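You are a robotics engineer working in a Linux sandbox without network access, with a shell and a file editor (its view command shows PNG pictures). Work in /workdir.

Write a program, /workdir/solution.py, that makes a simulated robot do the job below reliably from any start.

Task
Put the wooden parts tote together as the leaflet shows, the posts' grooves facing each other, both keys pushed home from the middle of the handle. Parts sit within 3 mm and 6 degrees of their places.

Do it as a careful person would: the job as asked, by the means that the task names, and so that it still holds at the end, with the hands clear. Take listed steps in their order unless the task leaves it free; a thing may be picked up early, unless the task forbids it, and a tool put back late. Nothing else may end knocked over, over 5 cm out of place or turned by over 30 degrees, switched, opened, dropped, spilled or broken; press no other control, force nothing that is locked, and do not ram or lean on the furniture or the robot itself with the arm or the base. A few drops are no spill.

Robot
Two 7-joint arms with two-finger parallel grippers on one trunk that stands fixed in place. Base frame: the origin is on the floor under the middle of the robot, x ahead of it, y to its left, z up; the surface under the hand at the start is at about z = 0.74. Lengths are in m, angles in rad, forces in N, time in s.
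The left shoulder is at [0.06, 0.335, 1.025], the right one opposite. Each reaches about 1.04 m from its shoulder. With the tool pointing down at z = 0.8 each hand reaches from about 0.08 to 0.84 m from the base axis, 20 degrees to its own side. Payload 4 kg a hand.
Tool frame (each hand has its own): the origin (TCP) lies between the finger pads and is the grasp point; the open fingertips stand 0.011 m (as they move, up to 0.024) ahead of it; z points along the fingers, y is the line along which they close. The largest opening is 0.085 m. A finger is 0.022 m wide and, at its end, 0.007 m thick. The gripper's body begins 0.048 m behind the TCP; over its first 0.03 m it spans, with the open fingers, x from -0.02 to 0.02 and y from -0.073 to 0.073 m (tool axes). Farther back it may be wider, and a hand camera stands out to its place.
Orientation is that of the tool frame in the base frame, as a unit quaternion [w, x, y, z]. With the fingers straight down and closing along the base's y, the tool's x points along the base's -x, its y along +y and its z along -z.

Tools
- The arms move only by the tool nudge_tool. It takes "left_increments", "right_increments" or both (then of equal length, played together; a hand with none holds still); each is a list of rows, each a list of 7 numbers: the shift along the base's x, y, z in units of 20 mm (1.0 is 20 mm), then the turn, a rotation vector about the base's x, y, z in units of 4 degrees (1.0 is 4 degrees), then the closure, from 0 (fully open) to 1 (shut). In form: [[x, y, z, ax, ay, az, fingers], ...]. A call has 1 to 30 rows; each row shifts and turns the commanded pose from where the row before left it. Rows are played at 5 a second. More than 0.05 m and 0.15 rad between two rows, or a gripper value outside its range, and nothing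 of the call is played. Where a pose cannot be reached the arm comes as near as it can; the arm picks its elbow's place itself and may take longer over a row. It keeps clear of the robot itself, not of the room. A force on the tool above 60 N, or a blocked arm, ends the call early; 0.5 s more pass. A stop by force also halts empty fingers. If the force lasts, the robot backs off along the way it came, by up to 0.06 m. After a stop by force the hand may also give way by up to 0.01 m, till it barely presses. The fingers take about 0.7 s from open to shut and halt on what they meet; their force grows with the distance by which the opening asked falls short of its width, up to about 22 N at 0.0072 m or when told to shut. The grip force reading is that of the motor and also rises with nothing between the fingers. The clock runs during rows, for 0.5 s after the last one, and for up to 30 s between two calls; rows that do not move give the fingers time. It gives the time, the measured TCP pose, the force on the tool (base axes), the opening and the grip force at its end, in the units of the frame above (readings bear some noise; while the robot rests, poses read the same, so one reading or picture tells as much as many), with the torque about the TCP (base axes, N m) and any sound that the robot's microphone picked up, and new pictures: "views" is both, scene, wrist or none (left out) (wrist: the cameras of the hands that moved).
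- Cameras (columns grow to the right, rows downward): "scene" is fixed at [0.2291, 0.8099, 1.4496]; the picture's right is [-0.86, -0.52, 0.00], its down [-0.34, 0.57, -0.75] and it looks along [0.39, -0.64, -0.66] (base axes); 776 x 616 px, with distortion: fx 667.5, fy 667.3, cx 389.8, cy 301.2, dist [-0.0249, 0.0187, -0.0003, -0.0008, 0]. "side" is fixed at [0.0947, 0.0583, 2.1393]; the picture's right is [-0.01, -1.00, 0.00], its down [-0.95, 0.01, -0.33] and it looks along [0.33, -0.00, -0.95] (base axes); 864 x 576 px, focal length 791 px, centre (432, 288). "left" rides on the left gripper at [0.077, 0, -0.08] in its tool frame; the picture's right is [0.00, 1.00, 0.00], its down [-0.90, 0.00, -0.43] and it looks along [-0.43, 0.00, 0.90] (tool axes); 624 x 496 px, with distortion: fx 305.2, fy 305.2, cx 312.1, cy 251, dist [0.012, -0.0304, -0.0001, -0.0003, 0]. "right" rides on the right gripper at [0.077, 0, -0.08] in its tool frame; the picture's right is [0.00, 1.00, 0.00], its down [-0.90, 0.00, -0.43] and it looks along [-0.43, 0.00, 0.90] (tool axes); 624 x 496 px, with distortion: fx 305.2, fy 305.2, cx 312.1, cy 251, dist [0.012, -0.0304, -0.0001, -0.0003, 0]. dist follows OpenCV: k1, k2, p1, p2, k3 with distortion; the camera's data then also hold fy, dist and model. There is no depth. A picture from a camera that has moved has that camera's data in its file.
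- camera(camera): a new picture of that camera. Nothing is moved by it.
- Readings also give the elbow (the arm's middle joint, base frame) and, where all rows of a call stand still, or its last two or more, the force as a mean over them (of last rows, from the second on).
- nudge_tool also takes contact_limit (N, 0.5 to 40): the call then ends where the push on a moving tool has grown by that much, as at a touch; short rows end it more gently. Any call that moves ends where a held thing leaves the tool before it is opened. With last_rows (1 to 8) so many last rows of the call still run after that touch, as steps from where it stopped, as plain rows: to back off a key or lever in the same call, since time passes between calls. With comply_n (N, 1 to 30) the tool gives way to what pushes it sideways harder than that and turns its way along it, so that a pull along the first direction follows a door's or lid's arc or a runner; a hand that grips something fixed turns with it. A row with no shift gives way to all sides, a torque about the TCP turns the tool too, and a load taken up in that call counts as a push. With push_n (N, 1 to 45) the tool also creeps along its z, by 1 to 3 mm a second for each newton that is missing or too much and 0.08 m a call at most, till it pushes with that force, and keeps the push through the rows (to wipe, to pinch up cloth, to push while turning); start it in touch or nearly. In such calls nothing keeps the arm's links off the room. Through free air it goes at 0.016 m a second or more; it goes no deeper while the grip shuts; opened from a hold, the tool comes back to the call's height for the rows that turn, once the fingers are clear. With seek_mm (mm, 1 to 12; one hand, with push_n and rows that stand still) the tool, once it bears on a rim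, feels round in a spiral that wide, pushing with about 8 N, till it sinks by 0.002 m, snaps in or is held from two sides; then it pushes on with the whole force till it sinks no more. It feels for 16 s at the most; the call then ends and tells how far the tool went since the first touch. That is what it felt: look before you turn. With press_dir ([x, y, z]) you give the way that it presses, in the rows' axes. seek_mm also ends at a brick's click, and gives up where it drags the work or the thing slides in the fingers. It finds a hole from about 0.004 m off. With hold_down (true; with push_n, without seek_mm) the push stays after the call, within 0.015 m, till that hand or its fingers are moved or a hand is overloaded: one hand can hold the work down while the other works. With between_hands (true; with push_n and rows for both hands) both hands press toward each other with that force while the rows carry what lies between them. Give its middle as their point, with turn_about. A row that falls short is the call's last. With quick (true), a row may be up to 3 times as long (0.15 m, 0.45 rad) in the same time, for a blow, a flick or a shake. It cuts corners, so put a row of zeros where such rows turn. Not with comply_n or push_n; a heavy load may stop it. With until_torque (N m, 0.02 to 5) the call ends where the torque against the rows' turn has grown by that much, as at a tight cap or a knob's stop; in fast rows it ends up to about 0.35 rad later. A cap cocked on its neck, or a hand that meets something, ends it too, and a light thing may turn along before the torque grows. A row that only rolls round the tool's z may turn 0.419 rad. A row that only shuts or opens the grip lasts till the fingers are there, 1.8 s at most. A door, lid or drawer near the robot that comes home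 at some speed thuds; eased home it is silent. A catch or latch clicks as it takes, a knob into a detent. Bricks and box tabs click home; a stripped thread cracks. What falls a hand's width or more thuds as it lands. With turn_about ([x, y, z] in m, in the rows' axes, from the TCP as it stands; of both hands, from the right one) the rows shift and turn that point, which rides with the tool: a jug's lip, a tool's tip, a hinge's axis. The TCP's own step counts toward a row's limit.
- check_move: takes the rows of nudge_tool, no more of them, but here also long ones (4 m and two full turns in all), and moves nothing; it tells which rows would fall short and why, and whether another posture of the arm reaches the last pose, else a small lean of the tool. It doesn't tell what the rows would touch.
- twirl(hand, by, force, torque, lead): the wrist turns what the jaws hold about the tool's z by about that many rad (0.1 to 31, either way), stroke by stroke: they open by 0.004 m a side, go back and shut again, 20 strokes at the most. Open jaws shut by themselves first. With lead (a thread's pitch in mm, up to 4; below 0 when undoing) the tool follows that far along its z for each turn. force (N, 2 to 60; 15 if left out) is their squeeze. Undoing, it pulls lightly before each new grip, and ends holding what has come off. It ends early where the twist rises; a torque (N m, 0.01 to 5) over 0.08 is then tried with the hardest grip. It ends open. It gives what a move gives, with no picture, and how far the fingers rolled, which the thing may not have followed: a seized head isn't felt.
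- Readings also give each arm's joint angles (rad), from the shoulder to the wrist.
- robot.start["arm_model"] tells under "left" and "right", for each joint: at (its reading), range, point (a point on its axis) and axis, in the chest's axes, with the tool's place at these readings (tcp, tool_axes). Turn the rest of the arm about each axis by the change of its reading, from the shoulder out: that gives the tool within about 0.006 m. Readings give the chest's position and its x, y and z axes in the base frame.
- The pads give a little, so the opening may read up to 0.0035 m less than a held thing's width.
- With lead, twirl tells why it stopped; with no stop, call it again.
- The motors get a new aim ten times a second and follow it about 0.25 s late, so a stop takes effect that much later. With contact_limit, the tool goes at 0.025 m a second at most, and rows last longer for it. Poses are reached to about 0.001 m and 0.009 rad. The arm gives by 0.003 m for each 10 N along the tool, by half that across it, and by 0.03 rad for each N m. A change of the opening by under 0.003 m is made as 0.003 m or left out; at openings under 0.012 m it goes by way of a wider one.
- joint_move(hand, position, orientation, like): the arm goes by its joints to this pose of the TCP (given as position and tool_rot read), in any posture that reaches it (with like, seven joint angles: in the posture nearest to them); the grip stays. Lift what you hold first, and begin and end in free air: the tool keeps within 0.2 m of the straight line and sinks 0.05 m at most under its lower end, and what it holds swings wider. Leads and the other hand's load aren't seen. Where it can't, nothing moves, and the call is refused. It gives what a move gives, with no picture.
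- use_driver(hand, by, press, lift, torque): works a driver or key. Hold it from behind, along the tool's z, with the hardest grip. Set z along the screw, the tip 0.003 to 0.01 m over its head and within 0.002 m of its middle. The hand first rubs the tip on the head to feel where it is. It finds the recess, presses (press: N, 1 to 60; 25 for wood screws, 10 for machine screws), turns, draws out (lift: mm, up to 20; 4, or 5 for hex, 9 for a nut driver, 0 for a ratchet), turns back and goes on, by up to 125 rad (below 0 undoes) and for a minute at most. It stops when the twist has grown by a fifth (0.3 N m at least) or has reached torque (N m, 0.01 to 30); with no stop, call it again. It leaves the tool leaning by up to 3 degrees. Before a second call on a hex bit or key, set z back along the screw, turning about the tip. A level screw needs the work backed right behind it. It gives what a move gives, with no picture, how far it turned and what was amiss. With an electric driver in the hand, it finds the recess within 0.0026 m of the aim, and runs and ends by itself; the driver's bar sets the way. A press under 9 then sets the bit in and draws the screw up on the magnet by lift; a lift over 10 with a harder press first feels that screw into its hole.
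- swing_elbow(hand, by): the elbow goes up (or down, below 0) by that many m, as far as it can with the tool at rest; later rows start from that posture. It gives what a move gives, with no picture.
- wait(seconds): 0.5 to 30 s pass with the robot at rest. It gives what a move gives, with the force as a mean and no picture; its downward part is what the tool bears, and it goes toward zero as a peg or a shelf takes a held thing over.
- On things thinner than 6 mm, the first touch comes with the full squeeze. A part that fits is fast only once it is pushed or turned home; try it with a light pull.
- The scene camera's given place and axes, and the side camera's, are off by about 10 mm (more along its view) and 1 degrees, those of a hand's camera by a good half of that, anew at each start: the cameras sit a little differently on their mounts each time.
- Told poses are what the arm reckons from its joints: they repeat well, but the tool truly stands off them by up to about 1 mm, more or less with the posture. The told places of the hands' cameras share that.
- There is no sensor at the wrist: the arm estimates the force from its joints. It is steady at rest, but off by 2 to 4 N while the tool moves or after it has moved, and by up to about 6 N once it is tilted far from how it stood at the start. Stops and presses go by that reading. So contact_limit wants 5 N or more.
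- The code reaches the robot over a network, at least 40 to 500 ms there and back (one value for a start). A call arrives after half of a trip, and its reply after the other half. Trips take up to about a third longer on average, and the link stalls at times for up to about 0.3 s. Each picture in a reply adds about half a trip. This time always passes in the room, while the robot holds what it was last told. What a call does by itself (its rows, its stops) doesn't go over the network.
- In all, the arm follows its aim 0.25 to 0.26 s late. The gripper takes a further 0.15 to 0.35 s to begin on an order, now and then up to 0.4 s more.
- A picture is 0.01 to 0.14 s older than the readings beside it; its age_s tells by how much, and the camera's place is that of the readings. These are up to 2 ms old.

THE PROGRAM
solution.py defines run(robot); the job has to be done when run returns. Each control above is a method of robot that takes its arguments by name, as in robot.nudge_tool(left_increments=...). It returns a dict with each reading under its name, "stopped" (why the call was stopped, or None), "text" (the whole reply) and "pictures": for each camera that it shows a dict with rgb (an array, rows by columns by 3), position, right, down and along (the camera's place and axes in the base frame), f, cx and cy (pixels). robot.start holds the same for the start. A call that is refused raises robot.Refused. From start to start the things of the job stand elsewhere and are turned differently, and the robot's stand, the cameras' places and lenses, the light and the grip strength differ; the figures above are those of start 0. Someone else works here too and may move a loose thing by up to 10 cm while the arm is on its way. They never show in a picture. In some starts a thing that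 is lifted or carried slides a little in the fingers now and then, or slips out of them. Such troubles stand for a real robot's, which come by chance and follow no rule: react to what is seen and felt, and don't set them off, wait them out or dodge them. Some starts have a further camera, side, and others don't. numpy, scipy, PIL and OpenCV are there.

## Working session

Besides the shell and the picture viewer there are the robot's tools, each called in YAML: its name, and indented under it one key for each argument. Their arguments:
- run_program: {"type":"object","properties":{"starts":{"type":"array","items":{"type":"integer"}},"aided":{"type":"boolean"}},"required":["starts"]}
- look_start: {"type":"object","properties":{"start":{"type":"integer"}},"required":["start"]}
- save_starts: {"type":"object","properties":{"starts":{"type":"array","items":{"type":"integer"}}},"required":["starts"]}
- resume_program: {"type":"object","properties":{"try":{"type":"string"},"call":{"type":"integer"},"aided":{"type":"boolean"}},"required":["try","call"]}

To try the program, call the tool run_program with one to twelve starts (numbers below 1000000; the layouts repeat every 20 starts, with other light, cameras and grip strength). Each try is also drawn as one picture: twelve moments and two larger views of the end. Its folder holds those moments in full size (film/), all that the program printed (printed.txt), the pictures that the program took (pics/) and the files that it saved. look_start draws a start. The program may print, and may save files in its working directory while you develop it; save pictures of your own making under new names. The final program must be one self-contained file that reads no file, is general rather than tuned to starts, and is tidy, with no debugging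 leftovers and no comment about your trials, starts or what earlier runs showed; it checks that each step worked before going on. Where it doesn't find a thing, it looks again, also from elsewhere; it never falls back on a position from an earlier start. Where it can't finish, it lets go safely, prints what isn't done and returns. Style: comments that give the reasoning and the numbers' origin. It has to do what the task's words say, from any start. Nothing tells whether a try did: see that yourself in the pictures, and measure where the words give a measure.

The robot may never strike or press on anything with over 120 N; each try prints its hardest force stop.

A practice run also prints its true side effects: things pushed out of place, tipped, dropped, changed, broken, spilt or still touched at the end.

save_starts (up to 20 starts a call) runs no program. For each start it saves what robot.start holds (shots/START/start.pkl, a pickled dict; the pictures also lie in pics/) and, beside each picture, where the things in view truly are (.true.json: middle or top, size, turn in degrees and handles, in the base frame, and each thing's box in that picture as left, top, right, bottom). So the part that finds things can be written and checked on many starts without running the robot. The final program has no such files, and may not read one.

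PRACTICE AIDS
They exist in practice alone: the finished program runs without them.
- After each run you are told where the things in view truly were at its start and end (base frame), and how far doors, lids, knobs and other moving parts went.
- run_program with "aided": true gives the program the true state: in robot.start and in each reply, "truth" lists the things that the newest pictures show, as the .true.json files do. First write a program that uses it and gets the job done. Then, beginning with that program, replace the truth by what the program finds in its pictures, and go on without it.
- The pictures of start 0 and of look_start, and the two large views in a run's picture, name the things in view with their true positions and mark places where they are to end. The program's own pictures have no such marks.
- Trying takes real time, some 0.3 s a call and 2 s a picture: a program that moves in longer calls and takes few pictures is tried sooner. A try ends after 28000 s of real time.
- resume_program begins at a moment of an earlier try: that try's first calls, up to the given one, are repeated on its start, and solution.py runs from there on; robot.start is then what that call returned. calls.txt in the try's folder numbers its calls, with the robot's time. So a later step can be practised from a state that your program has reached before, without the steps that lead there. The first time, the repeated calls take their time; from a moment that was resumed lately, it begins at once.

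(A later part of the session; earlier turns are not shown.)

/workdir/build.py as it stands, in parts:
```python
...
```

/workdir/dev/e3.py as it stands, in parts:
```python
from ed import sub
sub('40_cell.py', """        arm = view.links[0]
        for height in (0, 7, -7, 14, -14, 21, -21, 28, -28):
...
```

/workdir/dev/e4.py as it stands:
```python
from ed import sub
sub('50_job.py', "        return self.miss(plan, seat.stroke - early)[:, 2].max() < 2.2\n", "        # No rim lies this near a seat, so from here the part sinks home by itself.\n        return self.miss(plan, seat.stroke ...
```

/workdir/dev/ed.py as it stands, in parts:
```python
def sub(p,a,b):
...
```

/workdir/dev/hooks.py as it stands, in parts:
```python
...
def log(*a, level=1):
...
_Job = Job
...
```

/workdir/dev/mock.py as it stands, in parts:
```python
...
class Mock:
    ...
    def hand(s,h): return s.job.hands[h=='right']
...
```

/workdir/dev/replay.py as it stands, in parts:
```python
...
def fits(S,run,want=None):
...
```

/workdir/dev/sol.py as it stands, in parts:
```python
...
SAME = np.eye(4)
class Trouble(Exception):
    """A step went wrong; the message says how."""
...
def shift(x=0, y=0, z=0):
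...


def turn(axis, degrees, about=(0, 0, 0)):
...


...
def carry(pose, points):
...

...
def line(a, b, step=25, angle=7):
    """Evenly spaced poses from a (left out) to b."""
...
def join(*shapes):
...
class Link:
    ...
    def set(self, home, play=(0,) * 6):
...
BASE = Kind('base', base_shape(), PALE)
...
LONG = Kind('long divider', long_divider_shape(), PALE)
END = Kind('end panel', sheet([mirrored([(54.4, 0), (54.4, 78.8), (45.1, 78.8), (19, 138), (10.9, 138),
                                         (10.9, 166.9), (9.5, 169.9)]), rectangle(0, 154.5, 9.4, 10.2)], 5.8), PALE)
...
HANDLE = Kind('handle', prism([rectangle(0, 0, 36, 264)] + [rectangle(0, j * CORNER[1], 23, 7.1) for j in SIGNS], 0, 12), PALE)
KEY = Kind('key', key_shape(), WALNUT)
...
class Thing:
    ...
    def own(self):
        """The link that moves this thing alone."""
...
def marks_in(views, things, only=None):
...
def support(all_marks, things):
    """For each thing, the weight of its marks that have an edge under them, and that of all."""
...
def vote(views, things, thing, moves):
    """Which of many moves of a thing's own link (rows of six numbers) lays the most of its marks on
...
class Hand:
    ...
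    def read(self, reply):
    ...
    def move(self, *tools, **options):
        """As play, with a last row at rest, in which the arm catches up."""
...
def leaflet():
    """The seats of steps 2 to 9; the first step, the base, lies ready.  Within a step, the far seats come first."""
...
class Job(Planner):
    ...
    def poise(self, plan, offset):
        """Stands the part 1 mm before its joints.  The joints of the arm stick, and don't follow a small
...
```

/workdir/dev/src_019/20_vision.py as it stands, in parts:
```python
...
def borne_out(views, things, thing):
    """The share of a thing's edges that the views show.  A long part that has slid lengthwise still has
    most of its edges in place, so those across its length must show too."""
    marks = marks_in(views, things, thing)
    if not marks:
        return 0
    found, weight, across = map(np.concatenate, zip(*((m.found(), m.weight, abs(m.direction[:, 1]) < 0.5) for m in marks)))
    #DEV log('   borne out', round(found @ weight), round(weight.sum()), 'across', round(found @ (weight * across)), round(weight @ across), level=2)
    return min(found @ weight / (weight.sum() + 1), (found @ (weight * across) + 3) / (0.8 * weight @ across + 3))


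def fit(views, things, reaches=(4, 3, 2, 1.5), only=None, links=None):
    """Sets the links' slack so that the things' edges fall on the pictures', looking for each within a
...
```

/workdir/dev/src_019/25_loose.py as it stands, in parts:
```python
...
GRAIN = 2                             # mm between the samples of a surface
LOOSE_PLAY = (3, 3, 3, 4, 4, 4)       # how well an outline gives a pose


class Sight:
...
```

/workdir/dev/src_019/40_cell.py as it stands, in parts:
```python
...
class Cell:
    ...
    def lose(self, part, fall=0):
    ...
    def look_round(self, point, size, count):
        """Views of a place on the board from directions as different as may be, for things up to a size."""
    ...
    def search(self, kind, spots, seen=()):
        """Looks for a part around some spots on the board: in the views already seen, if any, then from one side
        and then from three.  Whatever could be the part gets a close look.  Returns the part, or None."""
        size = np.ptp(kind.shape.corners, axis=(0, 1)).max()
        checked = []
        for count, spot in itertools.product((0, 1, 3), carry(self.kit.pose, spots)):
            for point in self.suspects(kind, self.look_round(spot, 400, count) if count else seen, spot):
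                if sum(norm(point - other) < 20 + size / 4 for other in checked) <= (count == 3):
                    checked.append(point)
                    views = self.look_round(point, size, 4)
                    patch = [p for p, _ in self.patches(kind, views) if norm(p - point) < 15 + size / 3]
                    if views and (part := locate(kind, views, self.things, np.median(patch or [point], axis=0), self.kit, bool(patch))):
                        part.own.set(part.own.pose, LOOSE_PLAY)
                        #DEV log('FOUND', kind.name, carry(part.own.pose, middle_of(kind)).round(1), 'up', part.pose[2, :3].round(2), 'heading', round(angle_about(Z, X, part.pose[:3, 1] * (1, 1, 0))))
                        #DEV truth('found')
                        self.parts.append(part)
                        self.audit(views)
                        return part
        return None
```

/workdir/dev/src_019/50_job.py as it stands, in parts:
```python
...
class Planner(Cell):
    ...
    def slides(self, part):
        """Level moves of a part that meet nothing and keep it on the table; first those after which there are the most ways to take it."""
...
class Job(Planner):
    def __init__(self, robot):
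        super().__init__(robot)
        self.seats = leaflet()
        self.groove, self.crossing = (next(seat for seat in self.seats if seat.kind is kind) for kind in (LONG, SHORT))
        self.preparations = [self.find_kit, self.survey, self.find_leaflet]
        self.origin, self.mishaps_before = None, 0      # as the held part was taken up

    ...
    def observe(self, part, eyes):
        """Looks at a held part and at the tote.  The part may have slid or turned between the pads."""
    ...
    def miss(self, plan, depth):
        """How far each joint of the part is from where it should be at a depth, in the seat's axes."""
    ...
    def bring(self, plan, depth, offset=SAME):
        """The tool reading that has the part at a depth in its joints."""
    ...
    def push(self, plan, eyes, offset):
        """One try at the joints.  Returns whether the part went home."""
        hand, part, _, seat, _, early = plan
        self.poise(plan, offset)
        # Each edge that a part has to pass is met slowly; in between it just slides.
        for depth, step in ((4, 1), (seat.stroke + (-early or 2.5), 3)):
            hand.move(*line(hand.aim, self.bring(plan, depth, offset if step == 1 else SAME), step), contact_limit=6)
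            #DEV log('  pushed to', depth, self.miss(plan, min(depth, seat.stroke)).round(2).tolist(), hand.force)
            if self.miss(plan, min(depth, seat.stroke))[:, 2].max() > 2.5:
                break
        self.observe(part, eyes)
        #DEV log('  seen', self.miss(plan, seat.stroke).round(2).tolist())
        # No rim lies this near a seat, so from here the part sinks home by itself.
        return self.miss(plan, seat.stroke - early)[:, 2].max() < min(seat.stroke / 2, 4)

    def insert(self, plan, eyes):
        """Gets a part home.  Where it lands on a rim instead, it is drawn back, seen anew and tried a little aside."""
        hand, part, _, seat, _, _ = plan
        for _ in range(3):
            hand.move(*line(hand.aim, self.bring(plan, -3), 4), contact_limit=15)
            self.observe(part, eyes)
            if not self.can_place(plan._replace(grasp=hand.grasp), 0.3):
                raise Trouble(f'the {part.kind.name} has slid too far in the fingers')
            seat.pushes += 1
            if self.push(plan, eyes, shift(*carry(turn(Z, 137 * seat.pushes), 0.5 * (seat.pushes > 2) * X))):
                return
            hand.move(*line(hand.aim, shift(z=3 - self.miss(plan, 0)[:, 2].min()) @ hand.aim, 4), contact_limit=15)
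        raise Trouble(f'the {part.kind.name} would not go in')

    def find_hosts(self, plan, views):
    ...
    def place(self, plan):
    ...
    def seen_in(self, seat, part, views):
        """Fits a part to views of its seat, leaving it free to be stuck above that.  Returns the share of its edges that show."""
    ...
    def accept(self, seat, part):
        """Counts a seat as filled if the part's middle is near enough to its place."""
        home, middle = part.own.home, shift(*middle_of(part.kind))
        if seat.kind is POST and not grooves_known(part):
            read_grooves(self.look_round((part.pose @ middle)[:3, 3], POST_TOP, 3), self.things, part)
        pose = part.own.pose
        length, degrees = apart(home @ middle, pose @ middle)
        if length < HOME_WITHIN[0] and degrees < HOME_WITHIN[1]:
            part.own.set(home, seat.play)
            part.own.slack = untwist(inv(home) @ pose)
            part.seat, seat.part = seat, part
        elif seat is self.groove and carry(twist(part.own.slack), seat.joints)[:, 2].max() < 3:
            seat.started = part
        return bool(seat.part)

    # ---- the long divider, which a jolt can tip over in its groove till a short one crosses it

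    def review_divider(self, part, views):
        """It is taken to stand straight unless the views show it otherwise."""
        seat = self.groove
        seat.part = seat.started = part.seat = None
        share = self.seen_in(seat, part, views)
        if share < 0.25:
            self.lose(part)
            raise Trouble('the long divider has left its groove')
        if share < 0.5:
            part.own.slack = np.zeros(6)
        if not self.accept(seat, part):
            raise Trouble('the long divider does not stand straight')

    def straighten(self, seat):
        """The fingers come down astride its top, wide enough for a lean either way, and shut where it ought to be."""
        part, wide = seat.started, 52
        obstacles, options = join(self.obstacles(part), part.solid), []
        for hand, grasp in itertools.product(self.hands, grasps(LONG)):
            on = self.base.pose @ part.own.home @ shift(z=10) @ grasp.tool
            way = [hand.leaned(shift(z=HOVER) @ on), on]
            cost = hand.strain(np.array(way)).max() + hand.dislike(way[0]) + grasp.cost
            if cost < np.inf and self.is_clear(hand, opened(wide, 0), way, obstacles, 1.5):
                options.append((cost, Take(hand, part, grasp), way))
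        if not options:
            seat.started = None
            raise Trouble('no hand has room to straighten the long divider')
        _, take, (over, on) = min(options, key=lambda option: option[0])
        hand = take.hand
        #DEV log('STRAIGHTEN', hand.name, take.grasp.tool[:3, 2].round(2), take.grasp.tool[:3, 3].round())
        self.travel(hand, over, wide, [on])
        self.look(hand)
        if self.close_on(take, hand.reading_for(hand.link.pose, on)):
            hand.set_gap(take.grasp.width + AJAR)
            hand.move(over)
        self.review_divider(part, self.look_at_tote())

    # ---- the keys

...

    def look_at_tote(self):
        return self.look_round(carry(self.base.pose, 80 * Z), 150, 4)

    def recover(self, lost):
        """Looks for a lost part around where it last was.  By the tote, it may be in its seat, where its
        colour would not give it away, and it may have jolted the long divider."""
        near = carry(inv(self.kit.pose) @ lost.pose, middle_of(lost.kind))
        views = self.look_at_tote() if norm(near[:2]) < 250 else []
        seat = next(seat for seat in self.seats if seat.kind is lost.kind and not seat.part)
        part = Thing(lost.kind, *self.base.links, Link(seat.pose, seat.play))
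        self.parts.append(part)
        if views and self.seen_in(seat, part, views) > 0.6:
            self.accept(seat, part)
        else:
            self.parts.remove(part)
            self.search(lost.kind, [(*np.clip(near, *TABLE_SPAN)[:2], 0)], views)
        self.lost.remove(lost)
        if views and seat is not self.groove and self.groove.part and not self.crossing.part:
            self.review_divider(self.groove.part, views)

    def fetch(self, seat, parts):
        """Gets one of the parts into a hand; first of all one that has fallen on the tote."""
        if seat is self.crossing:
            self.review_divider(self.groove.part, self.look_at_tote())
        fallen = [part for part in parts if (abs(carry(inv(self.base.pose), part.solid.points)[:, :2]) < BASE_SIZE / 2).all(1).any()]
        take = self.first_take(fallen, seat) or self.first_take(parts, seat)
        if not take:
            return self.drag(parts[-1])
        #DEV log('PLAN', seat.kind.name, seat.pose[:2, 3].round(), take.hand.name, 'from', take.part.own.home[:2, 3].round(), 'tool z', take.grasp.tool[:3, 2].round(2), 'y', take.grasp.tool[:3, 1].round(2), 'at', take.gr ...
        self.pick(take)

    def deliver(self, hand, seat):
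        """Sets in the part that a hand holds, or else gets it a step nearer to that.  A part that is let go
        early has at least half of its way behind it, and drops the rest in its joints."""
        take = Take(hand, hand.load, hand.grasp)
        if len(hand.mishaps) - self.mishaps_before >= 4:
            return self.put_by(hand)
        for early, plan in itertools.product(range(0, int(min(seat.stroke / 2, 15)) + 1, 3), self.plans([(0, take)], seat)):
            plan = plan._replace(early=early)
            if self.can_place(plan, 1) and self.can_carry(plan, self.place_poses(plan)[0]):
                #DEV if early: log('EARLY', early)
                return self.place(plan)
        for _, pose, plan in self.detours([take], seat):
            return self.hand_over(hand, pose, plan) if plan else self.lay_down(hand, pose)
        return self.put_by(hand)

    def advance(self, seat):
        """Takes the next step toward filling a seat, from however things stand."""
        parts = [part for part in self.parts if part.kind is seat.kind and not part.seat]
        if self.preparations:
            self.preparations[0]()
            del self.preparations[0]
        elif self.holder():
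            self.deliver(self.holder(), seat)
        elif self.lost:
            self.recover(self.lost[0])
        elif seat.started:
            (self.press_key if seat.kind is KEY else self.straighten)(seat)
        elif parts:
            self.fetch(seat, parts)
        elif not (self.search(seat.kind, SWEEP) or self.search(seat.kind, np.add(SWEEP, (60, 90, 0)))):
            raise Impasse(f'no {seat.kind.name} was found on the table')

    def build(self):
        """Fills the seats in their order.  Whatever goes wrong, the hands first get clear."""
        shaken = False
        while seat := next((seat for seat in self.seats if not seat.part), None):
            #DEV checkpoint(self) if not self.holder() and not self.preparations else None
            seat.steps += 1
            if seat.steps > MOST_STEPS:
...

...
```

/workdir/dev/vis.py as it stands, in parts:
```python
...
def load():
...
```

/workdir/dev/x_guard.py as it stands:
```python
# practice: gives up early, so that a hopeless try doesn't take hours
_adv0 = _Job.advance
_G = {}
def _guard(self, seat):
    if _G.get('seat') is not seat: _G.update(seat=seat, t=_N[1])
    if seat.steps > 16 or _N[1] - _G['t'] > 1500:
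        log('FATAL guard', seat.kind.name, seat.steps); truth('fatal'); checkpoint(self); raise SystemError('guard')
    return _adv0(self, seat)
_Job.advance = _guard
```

```bash
cd /workdir/dev; cat replay.py st.py; cat > i1.py <<'EOF'
"""i1.py run...: how the seated parts look in the last views of the tote"""
import vis,replay,numpy as np,sys,time
S=vis.load(); S['log']=lambda *a,**k:None; globals().update({k:v for k,v in S.items() if k[:2]!='__'})
seats=leaflet()
for run in sys.argv[1:]:
    L=[(k,o) for k,o in replay.fits(S,run,lambda k:k>500) if isinstance(o[3],Thing) and len(o[0])>2 and o[3].kind in (END,LONG) and len(o[3].links)==3]
    for n in sorted({k for k,o in L}):
        views,things,_,only=next(o for k,o in L if k==n); out=[]; t=time.time()
        base=next(t for t in things if t.kind is BASE)
        sup=support(marks_in(views,things),things)
        for part in things:
            if base.own in part.links and part is not base:
                lifts=np.array([(0,0,z,*np.radians([tip,lean]),0) for z in range(31) for tip in range(-10,11) for lean in (-3,0,3)])
                lift,gain=vote(views,things,part,lifts)
                out.append(f'{part.kind.name[:2]} {sup[part].found:.0f}/{sup[part].expected:.0f} g{gain:.0f}'+(f' z{lift[2]:.0f}' if gain>12 else ''))
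        print(run[-2:],n,' | '.join(out),round(time.time()-t),flush=True)
EOF
python3 i1.py 019_start6{0,1,2,3,4,5} > /tmp/i0.txt 2>&1 & python3 i1.py 019_start6{6,7,8,9} 019_start7{1,9} > /tmp/i1.txt 2>&1; wait; cat /tmp/i0.txt /tmp/i1.txt
```

```text
"""loads the fits recorded in a run, with their pictures"""
import pickle,zlib,io,glob,os,re,numpy as np,json
from PIL import Image
def pictures(run):
    calls=[int(l.split()[0]) for l in open(f'/workdir/runs/{run}/calls.txt') if l.split()[-1]=='camera']
    files=sorted((f for f in glob.glob(f'/workdir/runs/{run}/pics/*.png') if not os.path.basename(f).startswith('000')),key=lambda f:int(os.path.basename(f).split('_')[0]))
    return dict(zip(calls[len(calls)-len(files):],files))
def fits(S,run,want=None):
    m=pictures(run)
    class U(pickle.Unpickler):
        def persistent_load(s,p):
            if p[0]=='pic':
                n,c=p[1].split('_'); f=m.get(int(n)) or f'/workdir/runs/{run}/pics/000_{c}.png'
                return dict(p[2],rgb=np.array(Image.open(f).convert('RGB')),file=f)
            if p[0]=='g': return S[p[1].replace('_Job','Job')]
    f=open(f'/workdir/runs/{run}/fits.pkl','rb')
    while True:
        try: n,d=pickle.load(f)
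        except EOFError: return
        if want is None or want(n):
            o=U(io.BytesIO(zlib.decompress(d))).load()
            for v in o[0]:
                for k in('rgb','colours'): v.__dict__.pop(k,None)
            yield n,o
"""loads a saved state"""
import pickle,zlib,io,numpy as np
def state(S,path):
    class U(pickle.Unpickler):
        def persistent_load(s,p):
            if p[0]=='pic': return dict(p[2],rgb=np.zeros(p[3],np.uint8))
            if p[0]=='g': return S[p[1].replace('_Job','Job')]
    return U(io.BytesIO(zlib.decompress(open('/workdir/runs/'+path,'rb').read()))).load()
60 599 po 103/120 g0 | po 104/119 g0 | po 108/125 g0 | po 94/115 g0 | lo 179/190 g2 | en 249/270 g0 | en 231/253 g0 | si 491/508 g0 | si 456/506 g0 1
60 1119 po 44/49 g0 | po 58/74 g1 | po 74/75 g0 | po 38/55 g0 | lo 220/229 g0 | en 134/148 g0 | en 168/178 g0 | si 103/103 g2 | si 8/15 g2 | sh 99/102 g0 | sh 67/73 g0 | sh 75/93 g6 | to 535/643 g0 | to 351/431 g0 | ha 593/696 g0 | ke 24/42 g3 | ke 75/124 g10 1
61 565 po 109/128 g0 | po 103/123 g0 | po 113/127 g0 | lo 244/270 g0 | en 258/277 g0 | en 210/233 g0 | si 631/648 g0 | si 515/523 g0 | po 125/146 g0 1
61 1077 po 35/36 g0 | po 12/27 g0 | po 22/25 g2 | lo 184/192 g0 | en 95/116 g5 | en 111/129 g0 | si 43/44 g0 | si 8/15 g2 | sh 70/72 g0 | sh 59/65 g0 | sh 55/57 g0 | to 450/494 g0 | to 87/280 g43 z4 | ha 539/646 g0 | po 24/31 g0 | ke 57/87 g6 | ke 64/84 g0 1
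62 939 po 35/38 g0 | po 23/30 g0 | po 29/29 g0 | po 25/27 g0 | lo 183/190 g0 | en 97/105 g0 | en 132/141 g0 | si 44/44 g1 | si 6/21 g4 | sh 64/64 g0 | sh 63/65 g0 | sh 63/64 g0 | to 448/504 g6 | to 263/301 g0 | ha 560/716 g0 | ke 79/104 g2 | ke 37/56 g6 1
63 501 po 93/121 g0 | po 106/127 g0 | po 102/134 g0 | po 102/120 g0 | lo 206/226 g0 | en 273/325 g0 | en 174/204 g0 | si 434/480 g0 | si 472/481 g0 1
63 957 po 54/60 g0 | po 58/61 g0 | po 38/54 g0 | po 26/34 g3 | lo 207/217 g0 | en 136/159 g0 | en 111/121 g0 | si 92/92 g0 | si 1/1 g0 | sh 79/83 g0 | sh 62/67 g0 | sh 66/71 g0 | to 456/522 g0 | to 281/344 g0 | ha 560/675 g0 | ke 46/87 g0 | ke 44/64 g3 1
64 894 po 37/38 g0 | po 14/25 g0 | po 23/28 g0 | po 18/28 g0 | lo 180/195 g0 | en 109/119 g0 | en 117/132 g0 | si 16/16 g1 | si 49/50 g0 | sh 56/60 g0 | sh 61/63 g0 | sh 44/64 g6 | to 445/521 g0 | to 242/293 g0 | ha 652/704 g0 | ke 63/89 g1 | ke 64/84 g3 1
65 931 po 45/51 g0 | po 55/56 g0 | po 52/58 g4 | po 27/44 g1 | lo 194/205 g0 | en 125/132 g0 | en 117/126 g0 | si 92/92 g0 | si 0/15 g2 | sh 72/74 g0 | sh 68/75 g0 | sh 62/63 g1 | to 230/284 g16 z1 | to 512/592 g1 | ha 569/686 g0 | ke 68/80 g0 | ke 67/83 g0 1
66 653 po 111/125 g0 | po 118/130 g0 | po 105/126 g0 | po 88/116 g0 | lo 177/191 g1 | en 245/263 g0 | en 231/252 g0 | si 485/495 g0 | si 463/508 g0 1
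66 1469 po 34/46 g0 | po 46/48 g0 | po 59/59 g0 | po 47/48 g0 | lo 198/208 g0 | en 97/125 g0 | en 24/154 g35 z6 | si 91/92 g0 | si 9/16 g1 | sh 64/71 g0 | sh 65/70 g0 | to 541/594 g0 | to 223/277 g4 | ha 538/674 g0 | sh 71/75 g1 | ke 36/78 g16 z1 | ke 43/75 g6 1
67 574 po 119/138 g0 | po 107/126 g0 | po 95/114 g0 | po 97/127 g0 | en 249/277 g0 | en 261/301 g0 | si 599/602 g0 | lo 214/230 g0 | si 537/546 g0 1
67 1014 po 32/32 g0 | po 25/31 g0 | po 29/33 g0 | po 18/24 g0 | en 108/122 g0 | en 118/138 g5 | si 47/62 g0 | sh 60/63 g0 | sh 55/60 g0 | sh 62/67 g0 | to 420/469 g0 | to 339/368 g10 | ha 614/699 g0 | lo 179/192 g0 | si 15/17 g2 | ke 69/83 g0 | ke 72/92 g8 1
68 999 po 43/56 g1 | po 59/66 g0 | po 27/45 g1 | po 43/43 g2 | lo 203/217 g8 | en 105/114 g0 | en 129/135 g0 | si 102/102 g0 | si 5/19 g7 | sh 81/85 g0 | sh 74/76 g0 | sh 72/79 g3 | to 560/634 g0 | to 247/259 g10 | ha 528/663 g0 | ke 49/63 g1 | ke 55/84 g1 1
69 1046 po 26/32 g0 | po 27/32 g1 | po 17/27 g0 | po 20/32 g0 | lo 164/203 g0 | en 103/119 g0 | en 67/113 g0 | si 48/48 g0 | si 0/1 g0 | sh 65/69 g0 | sh 51/59 g0 | to 293/400 g9 | ha 583/683 g0 | sh 46/51 g0 | to 399/491 g0 | ke 26/63 g17 z1 | ke 45/81 g11 1
71 539 po 116/135 g0 | po 103/137 g0 | po 118/145 g0 | po 94/117 g0 | lo 244/257 g0 | en 219/248 g0 | en 244/269 g0 | si 650/658 g0 | si 520/545 g0 1
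71 558 po 115/134 g0 | po 101/133 g0 | po 121/145 g0 | po 98/116 g0 | lo 246/258 g0 | en 215/244 g0 | en 248/270 g0 | si 650/662 g0 | si 517/547 g0 1
71 1155 po 40/42 g0 | po 16/37 g11 | po 30/33 g0 | po 20/32 g0 | lo 222/239 g0 | en 108/129 g0 | en 125/141 g0 | si 59/59 g0 | si 5/6 g0 | sh 67/74 g4 | to 535/564 g0 | to 311/375 g3 | ha 583/686 g0 | sh 68/71 g2 | sh 55/56 g0 | ke 32/84 g6 | ke 54/76 g0 1
79 570 po 119/145 g0 | po 116/142 g0 | po 96/124 g0 | po 84/116 g0 | lo 249/254 g0 | en 281/314 g0 | si 526/531 g0 | si 546/563 g0 | en 264/285 g0 1
79 1150 po 25/29 g0 | po 34/36 g0 | po 16/26 g0 | po 41/44 g0 | lo 185/191 g0 | en 102/110 g0 | si 44/44 g1 | si 6/17 g3 | sh 65/69 g0 | sh 57/58 g0 | to 282/327 g0 | to 465/493 g0 | ha 554/675 g0 | en 115/128 g0 | sh 58/63 g0 | ke 36/76 g12 z2 | ke 33/57 g10 1
```

```bash
cd /workdir/dev; python3 - <<'EOF'
from ed import sub
sub('50_job.py', """        # Each edge that a part has to pass is met slowly; in between it just slides.
        for depth, step in ((4, 1), (seat.stroke + (-early or 2.5), 3)):
            hand.move(*line(hand.aim, self.bring(plan, depth, offset if step == 1 else SAME), step), contact_limit=6)
            #DEV log('  pushed to', depth, self.miss(plan, min(depth, seat.stroke)).round(2).tolist(), hand.force)
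            if self.miss(plan, min(depth, seat.stroke))[:, 2].max() > 2.5:
                break
        self.observe(part, eyes)
        #DEV log('  seen', self.miss(plan, seat.stroke).round(2).tolist())
""", """        # The joints are entered slowly.  Where only one end lands on a rim, the part turns between the pads
        # under too little force to be felt, and would soon jam; so it is looked at before it goes deeper.
        for depth, step in ((4, 1), (seat.stroke + (-early or 2.5), 3)):
            hand.move(*line(hand.aim, self.bring(plan, depth, offset if step == 1 else SAME), step), contact_limit=6)
            #DEV log('  pushed to', depth, self.miss(plan, min(depth, seat.stroke)).round(2).tolist(), hand.force)
            self.observe(part, eyes)
            #DEV log('  seen', self.miss(plan, min(depth, seat.stroke)).round(2).tolist())
            if self.miss(plan, depth)[:, 2].max() > 2.5:
                break
""")
sub('50_job.py', """            hand.move(*line(hand.aim, shift(z=3 - self.miss(plan, 0)[:, 2].min()) @ hand.aim, 4), contact_limit=15)
        raise Trouble(f'the {part.kind.name} would not go in')
""", """            heights = self.miss(plan, 0)[:, 2]
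            hand.move(*line(hand.aim, shift(z=3 - heights.min()) @ hand.aim, 4), contact_limit=15)
            if np.ptp(heights) > 8:
                # Stuck askew, it may have lifted other parts along as it was drawn back.
                self.chores.append(self.inspect)
                break
        raise Trouble(f'the {part.kind.name} would not go in')
""")
sub('50_job.py', """    # ---- the long divider, which a jolt can tip over in its groove till a short one crosses it

    def review_divider(self, part, views):
        \"\"\"It is taken to stand straight unless the views show it otherwise.\"\"\"
        seat = self.groove
        seat.part = seat.started = part.seat = None
        share = self.seen_in(seat, part, views)
        if share < 0.25:
            self.lose(part)
            raise Trouble('the long divider has left its groove')
        if share < 0.5:
            part.own.slack = np.zeros(6)
        if not self.accept(seat, part):
            raise Trouble('the long divider does not stand straight')

    def straighten(self, seat):
        \"\"\"The fingers come down astride its top, wide enough for a lean either way, and shut where it ought to be.\"\"\"
""", """    # ---- what is already in

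    def look_at_tote(self):
        return self.look_round(carry(self.base.pose, 80 * Z), 150, 4)

    def inspect(self, views=None):
        \"\"\"Judges anew each part in the tote that doesn't show where it was left, and always the long divider,
        which a jolt can tip over in its groove till a short one crosses it.  The keys are judged by touch.\"\"\"
        views = views or self.look_at_tote()
        tally = fit(views, self.things)
        for seat in self.seats:
            if (part := seat.part or seat.started) and seat.kind is not KEY:
                found, expected = tally[part]
                #DEV if expected > 80 and found < expected / 2: log('DOUBT', part.kind.name, round(found), round(expected))
                if expected > 80 and found < expected / 2 or seat is self.groove and not self.crossing.part:
                    self.review(seat, part, views)

    def review(self, seat, part, views):
        \"\"\"A part is taken to sit right unless the views show it otherwise.\"\"\"
        seat.part = seat.started = part.seat = None
        share = self.seen_in(seat, part, views)
        if share < 0.25:
            self.lose(part)
            print(f'The {part.kind.name} has left its place.')
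            return
        if share < 0.5:
            part.own.slack = np.zeros(6)
        if not self.accept(seat, part):
            print(f'The {part.kind.name} no longer sits right.')

    def straighten(self, seat):
        \"\"\"The fingers come down astride the long divider's top, wide enough for a lean either way, and shut where it ought to be.\"\"\"
""")
sub('50_job.py', """        self.review_divider(part, self.look_at_tote())

    # ---- the keys""", """        self.inspect()

    # ---- the keys""")
sub('50_job.py', """    def look_at_tote(self):
        return self.look_round(carry(self.base.pose, 80 * Z), 150, 4)

    def recover(self, lost):
        \"\"\"Looks for a lost part around where it last was.  By the tote, it may be in its seat, where its
        colour would not give it away, and it may have jolted the long divider.\"\"\"
""", """    def recover(self, lost):
        \"\"\"Looks for a lost part around where it last was.  By the tote, it may be in its seat, where its
        colour would not give it away, and it may have jolted other parts.\"\"\"
""")
sub('50_job.py', """        if views and seat is not self.groove and self.groove.part and not self.crossing.part:
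            self.review_divider(self.groove.part, views)
""", """        if views:
            self.inspect(views)
""")
sub('50_job.py', """        if seat is self.crossing:
            self.review_divider(self.groove.part, self.look_at_tote())
        fallen""", """        fallen""")
sub('50_job.py', """        if len(hand.mishaps) - self.mishaps_before >= 4:
""", """        if hand.load.kind is not seat.kind or len(hand.mishaps) - self.mishaps_before >= 4:
""")
sub('50_job.py', """        if self.preparations:
            self.preparations[0]()
            del self.preparations[0]
""", """        if self.chores:
            self.chores[0]()
            del self.chores[0]
""")
sub('50_job.py', """        self.preparations = [self.find_kit, self.survey, self.find_leaflet]
""", """        self.chores = [self.find_kit, self.survey, self.find_leaflet]      # these come before the next step
""")
sub('50_job.py', "and not self.preparations else None", "and not self.chores else None")
sub('20_vision.py', "(found @ (weight * across) + 3) / (0.8 * weight @ across + 3)", "(found @ (weight * across) + 5) / (0.8 * weight @ across + 5)")
sub('40_cell.py', "part.own.set(part.own.pose, LOOSE_PLAY)", "part.own.set(part.own.pose, FOUND_PLAY)")
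sub('25_loose.py', """LOOSE_PLAY = (3, 3, 3, 4, 4, 4)       # how well an outline gives a pose
""", """LOOSE_PLAY = (3, 3, 3, 4, 4, 4)       # how well an outline gives a pose
FOUND_PLAY = (1.2,) * 3 + (1.5,) * 3  # and a fit to several views; one more view is not to overrule that
""")
EOF
grep -n "preparations" *.py ../src/*.py | cut -c1-120; sed -n '/def advance/,/def withdraw/p' ../src/50_job.py
```

```text
e1.py:153:        self.preparations = [self.find_kit, self.survey, self.find_leaflet]
e1.py:251:""", """        flipped = [hand for hand in self.hands if hand.flipped and not hand.load and self.find_kit not
e1.py:254:        elif self.preparations:
e1.py:255:            self.preparations[0]()
e1.py:256:            del self.preparations[0]
e1.py:271:sub('50_job.py', "#DEV checkpoint(self) if not self.holder() else None", "#DEV checkpoint(self) if not self.ho
e2.py:2:sub('50_job.py', """        flipped = [hand for hand in self.hands if hand.flipped and not hand.load and self.fi
e2.py:5:        elif self.preparations:
e2.py:6:""", """        if self.preparations:
e2.py:56:sub('../dev/mock.py', "job.rough_board=lambda:shift(*k,754)", "job.preparations[0]=lambda:job.kit.set(shift(*k,
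mock.py:47:    s,k,keys=starts.load(i); m=Mock(s); m.keys=keys; job=m.job=Job(m); job.preparations[0]=lambda:job.kit.set
sol.py:1989:        self.preparations = [self.find_kit, self.survey, self.find_leaflet]
sol.py:2446:        if self.preparations:
sol.py:2447:            self.preparations[0]()
sol.py:2448:            del self.preparations[0]
sol.py:2464:            checkpoint(self) if not self.holder() and not self.preparations else None
x_dragtest.py:14:    for p in self.preparations: p()
x_dragtest.py:15:    self.preparations = []
    def advance(self, seat):
        """Takes the next step toward filling a seat, from however things stand."""
        parts = [part for part in self.parts if part.kind is seat.kind and not part.seat]
        if self.chores:
            self.chores[0]()
            del self.chores[0]
        elif self.holder():
            self.deliver(self.holder(), seat)
        elif self.lost:
            self.recover(self.lost[0])
        elif seat.started:
            (self.press_key if seat.kind is KEY else self.straighten)(seat)
        elif parts:
            self.fetch(seat, parts)
        elif not (self.search(seat.kind, SWEEP) or self.search(seat.kind, np.add(SWEEP, (60, 90, 0)))):
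            raise Impasse(f'no {seat.kind.name} was found on the table')

    def build(self):
        """Fills the seats in their order.  Whatever goes wrong, the hands first get clear."""
        shaken = False
        while seat := next((seat for seat in self.seats if not seat.part), None):
            #DEV checkpoint(self) if not self.holder() and not self.chores else None
            seat.steps += 1
            if seat.steps > MOST_STEPS:
                raise Impasse(f'the {seat.kind.name} could not be set in')
            try:
                for hand in self.hands if shaken else []:
                    self.rise(hand)
                shaken = False
                self.advance(seat)
                for hand in self.hands:
                    if hand.flipped and not hand.load:
                        self.unflip(hand)
            except Trouble as trouble:
                print(f'Setback: {trouble}.')
                #DEV log('TROUBLE', trouble)
                shaken = True
            for hand in self.hands:
                hand.mishaps = [] if seat.part else hand.mishaps + [hand.goal] * shaken
        #DEV final(self)

    def withdraw(self):
```

```bash
cd /workdir/dev; python3 - <<'EOF'
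from ed import sub
sub('50_job.py', """        if self.chores:
            self.chores[0]()
            del self.chores[0]
""", """        if self.preparations:
            self.preparations[0]()
            del self.preparations[0]
""")
sub('50_job.py', """        self.chores = [self.find_kit, self.survey, self.find_leaflet]      # these come before the next step
""", """        self.preparations = [self.find_kit, self.survey, self.find_leaflet]
""")
sub('50_job.py', "and not self.chores else None", "and not self.preparations else None")
sub('50_job.py', """                self.chores.append(self.inspect)
                break
""", """                self.inspect()
                break
""")
sub('50_job.py', """        tally = fit(views, self.things)
        for seat in self.seats:
            if (part := seat.part or seat.started) and seat.kind is not KEY:
                found, expected = tally[part]
                #DEV if expected > 80 and found < expected / 2: log('DOUBT', part.kind.name, round(found), round(expected))
                if expected > 80 and found < expected / 2 or seat is self.groove and not self.crossing.part:
                    self.review(seat, part, views)

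    def review(self, seat, part, views):
        \"\"\"A part is taken to sit right unless the views show it otherwise.\"\"\"
        seat.part = seat.started = part.seat = None
        share = self.seen_in(seat, part, views)
        if share < 0.25:
            self.lose(part)
            print(f'The {part.kind.name} has left its place.')
            return
        if share < 0.5:
            part.own.slack = np.zeros(6)
        if not self.accept(seat, part):
            print(f'The {part.kind.name} no longer sits right.')
""", """        tally, amiss = fit(views, self.things), []
        for seat in self.seats:
            if (part := seat.part or seat.started) and seat.kind is not KEY:
                found, expected = tally[part]
                #DEV if expected > 80 and found < expected / 2: log('DOUBT', part.kind.name, round(found), round(expected))
                doubtful = expected > 80 and found < expected / 2 or seat is self.groove and not self.crossing.part
                if doubtful and not self.still_sits(seat, part, views):
                    amiss.append(part.kind.name)
        if amiss:
            raise Trouble(f'no longer in place: {", ".join(amiss)}')

    def still_sits(self, seat, part, views):
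        \"\"\"A part is taken to sit right unless the views show it otherwise.\"\"\"
        seat.part = seat.started = part.seat = None
        share = self.seen_in(seat, part, views)
        if share < 0.25:
            self.lose(part)
            return False
        if share < 0.5:
            part.own.slack = np.zeros(6)
        return self.accept(seat, part)
""")
sub('50_job.py', """        \"\"\"Gets one of the parts into a hand; first of all one that has fallen on the tote.\"\"\"
""", """        \"\"\"Gets one of the parts into a hand; first of all one that has fallen on the tote.  The first
        short divider and the handle bar the way to earlier parts, so these are looked over once more.\"\"\"
        if seat is self.crossing or seat.kind is HANDLE:
            self.inspect()
""")
sub('50_job.py', """        part.seat, seat.part = seat, part

    # ---- the whole
""", """        part.seat, seat.part = seat, part
        if seat is self.seats[-1]:
            self.inspect()

    # ---- the whole
""")
EOF
sed -n 20,75p mock.py
```

```text
            if h+'_increments' in k:
                T=s.hand(h).tool.copy()
                for r in k[h+'_increments']:
                    assert np.linalg.norm(r[:3])<=2.5 and np.linalg.norm(r[3:6])*4<=8.59
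                    T[:3,3]+=np.array(r[:3])*20; T[:3,:3]=Rotation.from_rotvec(np.array(r[3:6])*4,degrees=True).as_matrix()@T[:3,:3]; s.rows+=1
                s.upd(h,T); s.r[h+"_finger_gap"]=max((1-r[6])*.0852,.019*any(t.started and not t.part for t in s.job.seats)) if r[6]<1 else s.width/1000
        return s.r
    def swing_elbow(s,hand,by): s.upd(hand,s.hand(hand).tool); return s.r
    def camera(s,camera): s.pics+=1; return s.start
S['fit']=lambda views,things,*a,**k:{t:Support(10,10) for t in things}
S['vote']=lambda *a:(np.zeros(6),0)
Cell.calibrate=lambda self,views:(print('views',len(views)) if len(views)<8 else None) or views
Cell.unflip=lambda *a:None
S['read_grooves']=lambda *a:False
S['borne_out']=lambda *a:1
Cell.audit=lambda *a:None
close0=Job.close_on
def close_on(self,take,tool): self.robot.width=take.grasp.width; return close0(self,take,tool)
Job.close_on=close_on
def search(self,kind,spots):
    k=self.robot.keys.pop(0); c=np.array(k['centre'])*1000
    pose=shift(*c)@turn(Z,k['yaw']-90)@turn(Y,k['tilt'])@shift(0,-6.3,-7.9)
    self.look_round(c-(0,0,8),38,4)
    part=Thing(KEY,self.kit,Link(inv(self.kit.pose)@pose,LOOSE_PLAY)); self.parts.append(part); return part
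Job.search=search
if __name__=='__main__':
  for i in map(int,sys.argv[2:]):
    s,k,keys=starts.load(i); m=Mock(s); m.keys=keys; job=m.job=Job(m); job.preparations[0]=lambda:job.kit.set(shift(*k,754)); t=time.time()
    for p,y in zip(job.parts,(-90,0,-90,180)): p.own.home=p.own.home@turn(Z,y)
    try: job.build(); job.withdraw(); res='ok'
    except (Trouble,Impasse) as e:
        import traceback,pickle; res='FAIL '+str(e)+' '+' '.join(f.name for f in traceback.extract_tb(e.__traceback__))
    print('start',i,k,res,'calls',m.calls,'rows',m.rows,'pics',m.pics,'cpu',round(time.time()-t),flush=True)
```

```bash
cd /workdir; cat > dev/x_jam.py <<'EOF'
# practice: lands the handle on one tenon, and pushes on without looking
exec(open('/workdir/dev/x_guard.py').read()) if 0 else None
_push = _Job.push
def _p(self, plan, eyes, offset):
    hand, part, _, seat, _, early = plan
    if seat.kind is not HANDLE or seat.pushes > 2 or getattr(self, 'jammed', 0): return _push(self, plan, eyes, offset)
    offset = turn(Z, 0.9, seat.joints[0])
    self.poise(plan, offset)
    hand.move(*line(hand.aim, self.bring(plan, 4, offset), 1), contact_limit=12)
    hand.move(*line(hand.aim, self.bring(plan, 17, offset), 3), contact_limit=12)
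    self.observe(part, eyes); m = self.miss(plan, 0)[:, 2]; log('JAM', m.round(1))
    self.jammed = np.ptp(m) > 8
    return False
_Job.push = _p
EOF
sed -i '/^exec(open/d' dev/x_jam.py; cat dev/x_guard.py >> dev/x_jam.py; (cd dev; timeout 200 python3 mock.py 0 4 2>&1 | tail -1); python3 build.py dev state=runs/019_start61/state_771.pkl extra=dev/x_jam.py
```

```text
start 4 [465. -30.] ok calls 733 rows 3453 pics 219 cpu 33
2585 lines
```

resume_program:
  try: "019_start61"
  call: 771

```text
start 61: the program ran to its end; ended at 1666 s after 381 calls; force stops 0; side effects: none; picture: runs/020_start61/film.png
truly, at the start (base frame, m): grooved post middle [0.485, -0.17, 0.807], turned -90.0 degrees; grooved post middle [0.485, -0.23, 0.807], turned 0.0 degrees; grooved post middle [0.485, -0.29, 0.807], turned -90.0 degrees; grooved post middle [0.485, -0.35, 0.807], turned -180.0 degrees; long divider middle [0.715, 0.305, 0.787], turned -90.0 degrees; tall end panel middle [0.715, -0.185, 0.839], turned -90.0 degrees; side panel middle [0.66, 0.305, 0.793], turned -90.0 degrees; top rail middle [0.535, 0.305, 0.766], turned -90.0 degrees; handle key middle [0.54, -0.251, 0.762], turned -70.0 degrees; tall end panel middle [0.715, -0.325, 0.839], turned -90.0 degrees; side panel middle [0.605, 0.305, 0.793], turned -90.0 degrees; top rail middle [0.475, 0.305, 0.766], turned -90.0 degrees; handle key middle [0.586, -0.355, 0.762], turned 0.0 degrees; short divider middle [0.65, -0.185, 0.784], turned -90.0 degrees; short divider middle [0.65, -0.325, 0.784], turned -90.0 degrees; short divider middle [0.585, -0.185, 0.784], turned -90.0 degrees
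truly, at the end (base frame, m): grooved post middle [0.556, -0.085, 0.811], turned 0.0 degrees; grooved post middle [0.555, 0.126, 0.811], turned -90.0 degrees; grooved post middle [0.675, 0.126, 0.811], turned -180.0 degrees; grooved post middle [0.676, -0.085, 0.811], turned 90.0 degrees; long divider middle [0.616, 0.02, 0.799], turned -90.0 degrees; tall end panel middle [0.615, 0.126, 0.857], turned -180.0 degrees; side panel middle [0.556, 0.02, 0.811], turned 90.0 degrees; top rail middle [0.556, 0.02, 0.856], turned 90.0 degrees; handle key middle [0.615, 0.128, 0.931], turned 90.0 degrees; tall end panel middle [0.615, -0.085, 0.857], turned 180.0 degrees; side panel middle [0.676, 0.021, 0.811], turned -90.0 degrees; top rail middle [0.675, 0.02, 0.857], turned 90.0 degrees; handle key middle [0.616, -0.088, 0.931], turned -90.0 degrees; short divider middle [0.616, 0.021, 0.802], turned 0.0 degrees; short divider middle [0.615, -0.031, 0.802], turned 0.0 degrees; short divider middle [0.615, 0.071, 0.802], turned -180.0 degrees
Setback: the handle would not go in.
The tote is complete.
```

```bash
cd /workdir; grep -E "JAM|DOUBT|TROUBLE|SITS|pushed|seen|PLAN|END" runs/020_start61/log.txt | cut -c1-170 | head -30
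```

```text
 796 1140.3 PLAN handle [0. 0.] left from [-155.    0.] tool z [ 0.    0.21 -0.98] y [-1.  0.  0.] at [ 0. -2. 21.] area 130
 836 1193.3 JAM [-21.4   0.4]
 877 1254.8 DOUBT end panel 97 244
 877 1254.8   SITS end panel 0.93 [-0.45 -0.14 -0.22] [-0.05  0.05  0.09] gain 0
 877 1254.8 TROUBLE the handle would not go in
 908 1297.0   pushed to 4 [[-1.04, -0.49, -0.32], [-0.19, -0.49, -0.23]] [-0.8 -0.2 -0.1]
 910 1297.0   seen [[-0.89, -0.45, 0.11], [0.1, -0.45, 0.19]]
 911 1300.9   pushed to 34.5 [[0.48, 0.71, 1.05], [0.01, 0.71, 0.49]] [0.6 0.7 2.7]
 913 1300.9   seen [[0.74, 0.35, 0.19], [-0.59, 0.36, 0.13]]
 917 1304.2   SITS handle 0.85 [-0.04  0.23  0.38] [-0.05  0.48 -0.17] gain 0
 950 1348.3 PLAN key [  0. 102.] right from [ -77. -266.] tool z [ 0.    0.26 -0.97] y [ 1. -0. -0.] at [  0. -18.  28.] area 100
1046 1497.1 PLAN key [  -0. -102.] right from [ -35. -375.] tool z [ 0.  0. -1.] y [1. 0. 0.] at [  0. -15.  27.] area 130
1146 1652.0   SITS end panel 0.89 [-0.39 -0.05 -0.16] [ 0.04  0.1  -0.23] gain 0
1146 1652.0   SITS end panel 0.96 [ 0.09  0.24 -0.51] [ 0.02  0.02 -0.11] gain 0
1146 1652.0   SITS side panel 0.53 [0. 0. 0.] [0. 0. 0.] gain 2
1146 1652.0   SITS side panel 0.99 [-0.24  0.    0.74] [-0.19 -0.02  0.15] gain 7
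1146 1652.0   SITS short divider 0.96 [-0.13  0.46  0.2 ] [-0.07 -0.    0.07] gain 0
1146 1652.0   SITS short divider 0.95 [-0.37  0.11  0.25] [-0.13  0.11 -0.15] gain 0
1146 1652.0   SITS short divider 0.87 [ 0.12 -0.45  0.24] [ 0.13 -0.    0.14] gain 0
1146 1652.0   SITS top rail 0.75 [0.14 0.12 0.18] [ 0.04 -1.09  0.31] gain 13
1146 1652.0   SITS top rail 0.93 [-0.56  0.41 -0.02] [-0.01  0.94  0.18] gain 11
1146 1652.0   SITS handle 0.84 [-0.2   0.34  0.01] [-0.01 -0.11 -0.01] gain 0
1146 1652.0   SITS key 0.85 [-0.19 -0.82  0.99] [-2.89 -0.38 -0.29] gain 3
1146 1652.0   SITS key 0.85 [-0.6  -0.08  0.8 ] [-0.2   1.39 -0.26] gain 21
1152 1666.1 END real 721 cpu 47
```

```bash
cd /workdir; ls; wc -l src/*.py; ls runs | tail -20; cat build.py
```

```text
build.py
crop.py
dev
dump2.py
dumpstarts.py
lib0.py
mont.py
pics
runs
shots
solution.py
src
start0
tri.py
v
   223 src/00_geometry.py
   152 src/10_kit.py
   322 src/20_vision.py
   302 src/25_loose.py
   273 src/30_arm.py
   378 src/40_cell.py
   874 src/50_job.py
  2524 total
017_start57
017_start58
017_start59
018_start26
018_start28
018_start31
018_start59
019_start60
019_start61
019_start62
019_start63
019_start64
019_start65
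019_start66
019_start67
019_start68
019_start69
019_start71
019_start79
020_start61
"""python3 build.py [dev] : concatenates src/*.py into solution.py (dev adds the hooks in dev/hooks.py)"""
import glob, sys, re
def source(dev=False):
    s=''.join(open(f).read() for f in sorted(glob.glob('/workdir/src/[0-9]*.py')))
    if dev: s=re.sub(r'^(\s*)#DEV ',r'\1',s,flags=re.M)
    else: s=re.sub(r'^\s*#DEV .*\n','',s,flags=re.M)
    return s
if __name__=='__main__':
    dev=len(sys.argv)>1
    s=source(dev)
    if dev:
        o=dict(a.split('=',1) for a in sys.argv[2:])
        if 'state' in o:
            import base64
            o['call']=re.search(r'state_(\d+)',o['state'])[1]; o['state']=base64.b64encode(open(o['state'],'rb').read()).decode()
        if 'extra' in o: o['extra']=open(o['extra']).read()
        s+='\n\nOPTS='+repr(o)+'\n'+open('/workdir/dev/hooks.py').read()
    open('/workdir/solution.py','w').write(s)
    print(len(s.splitlines()),'lines')
```

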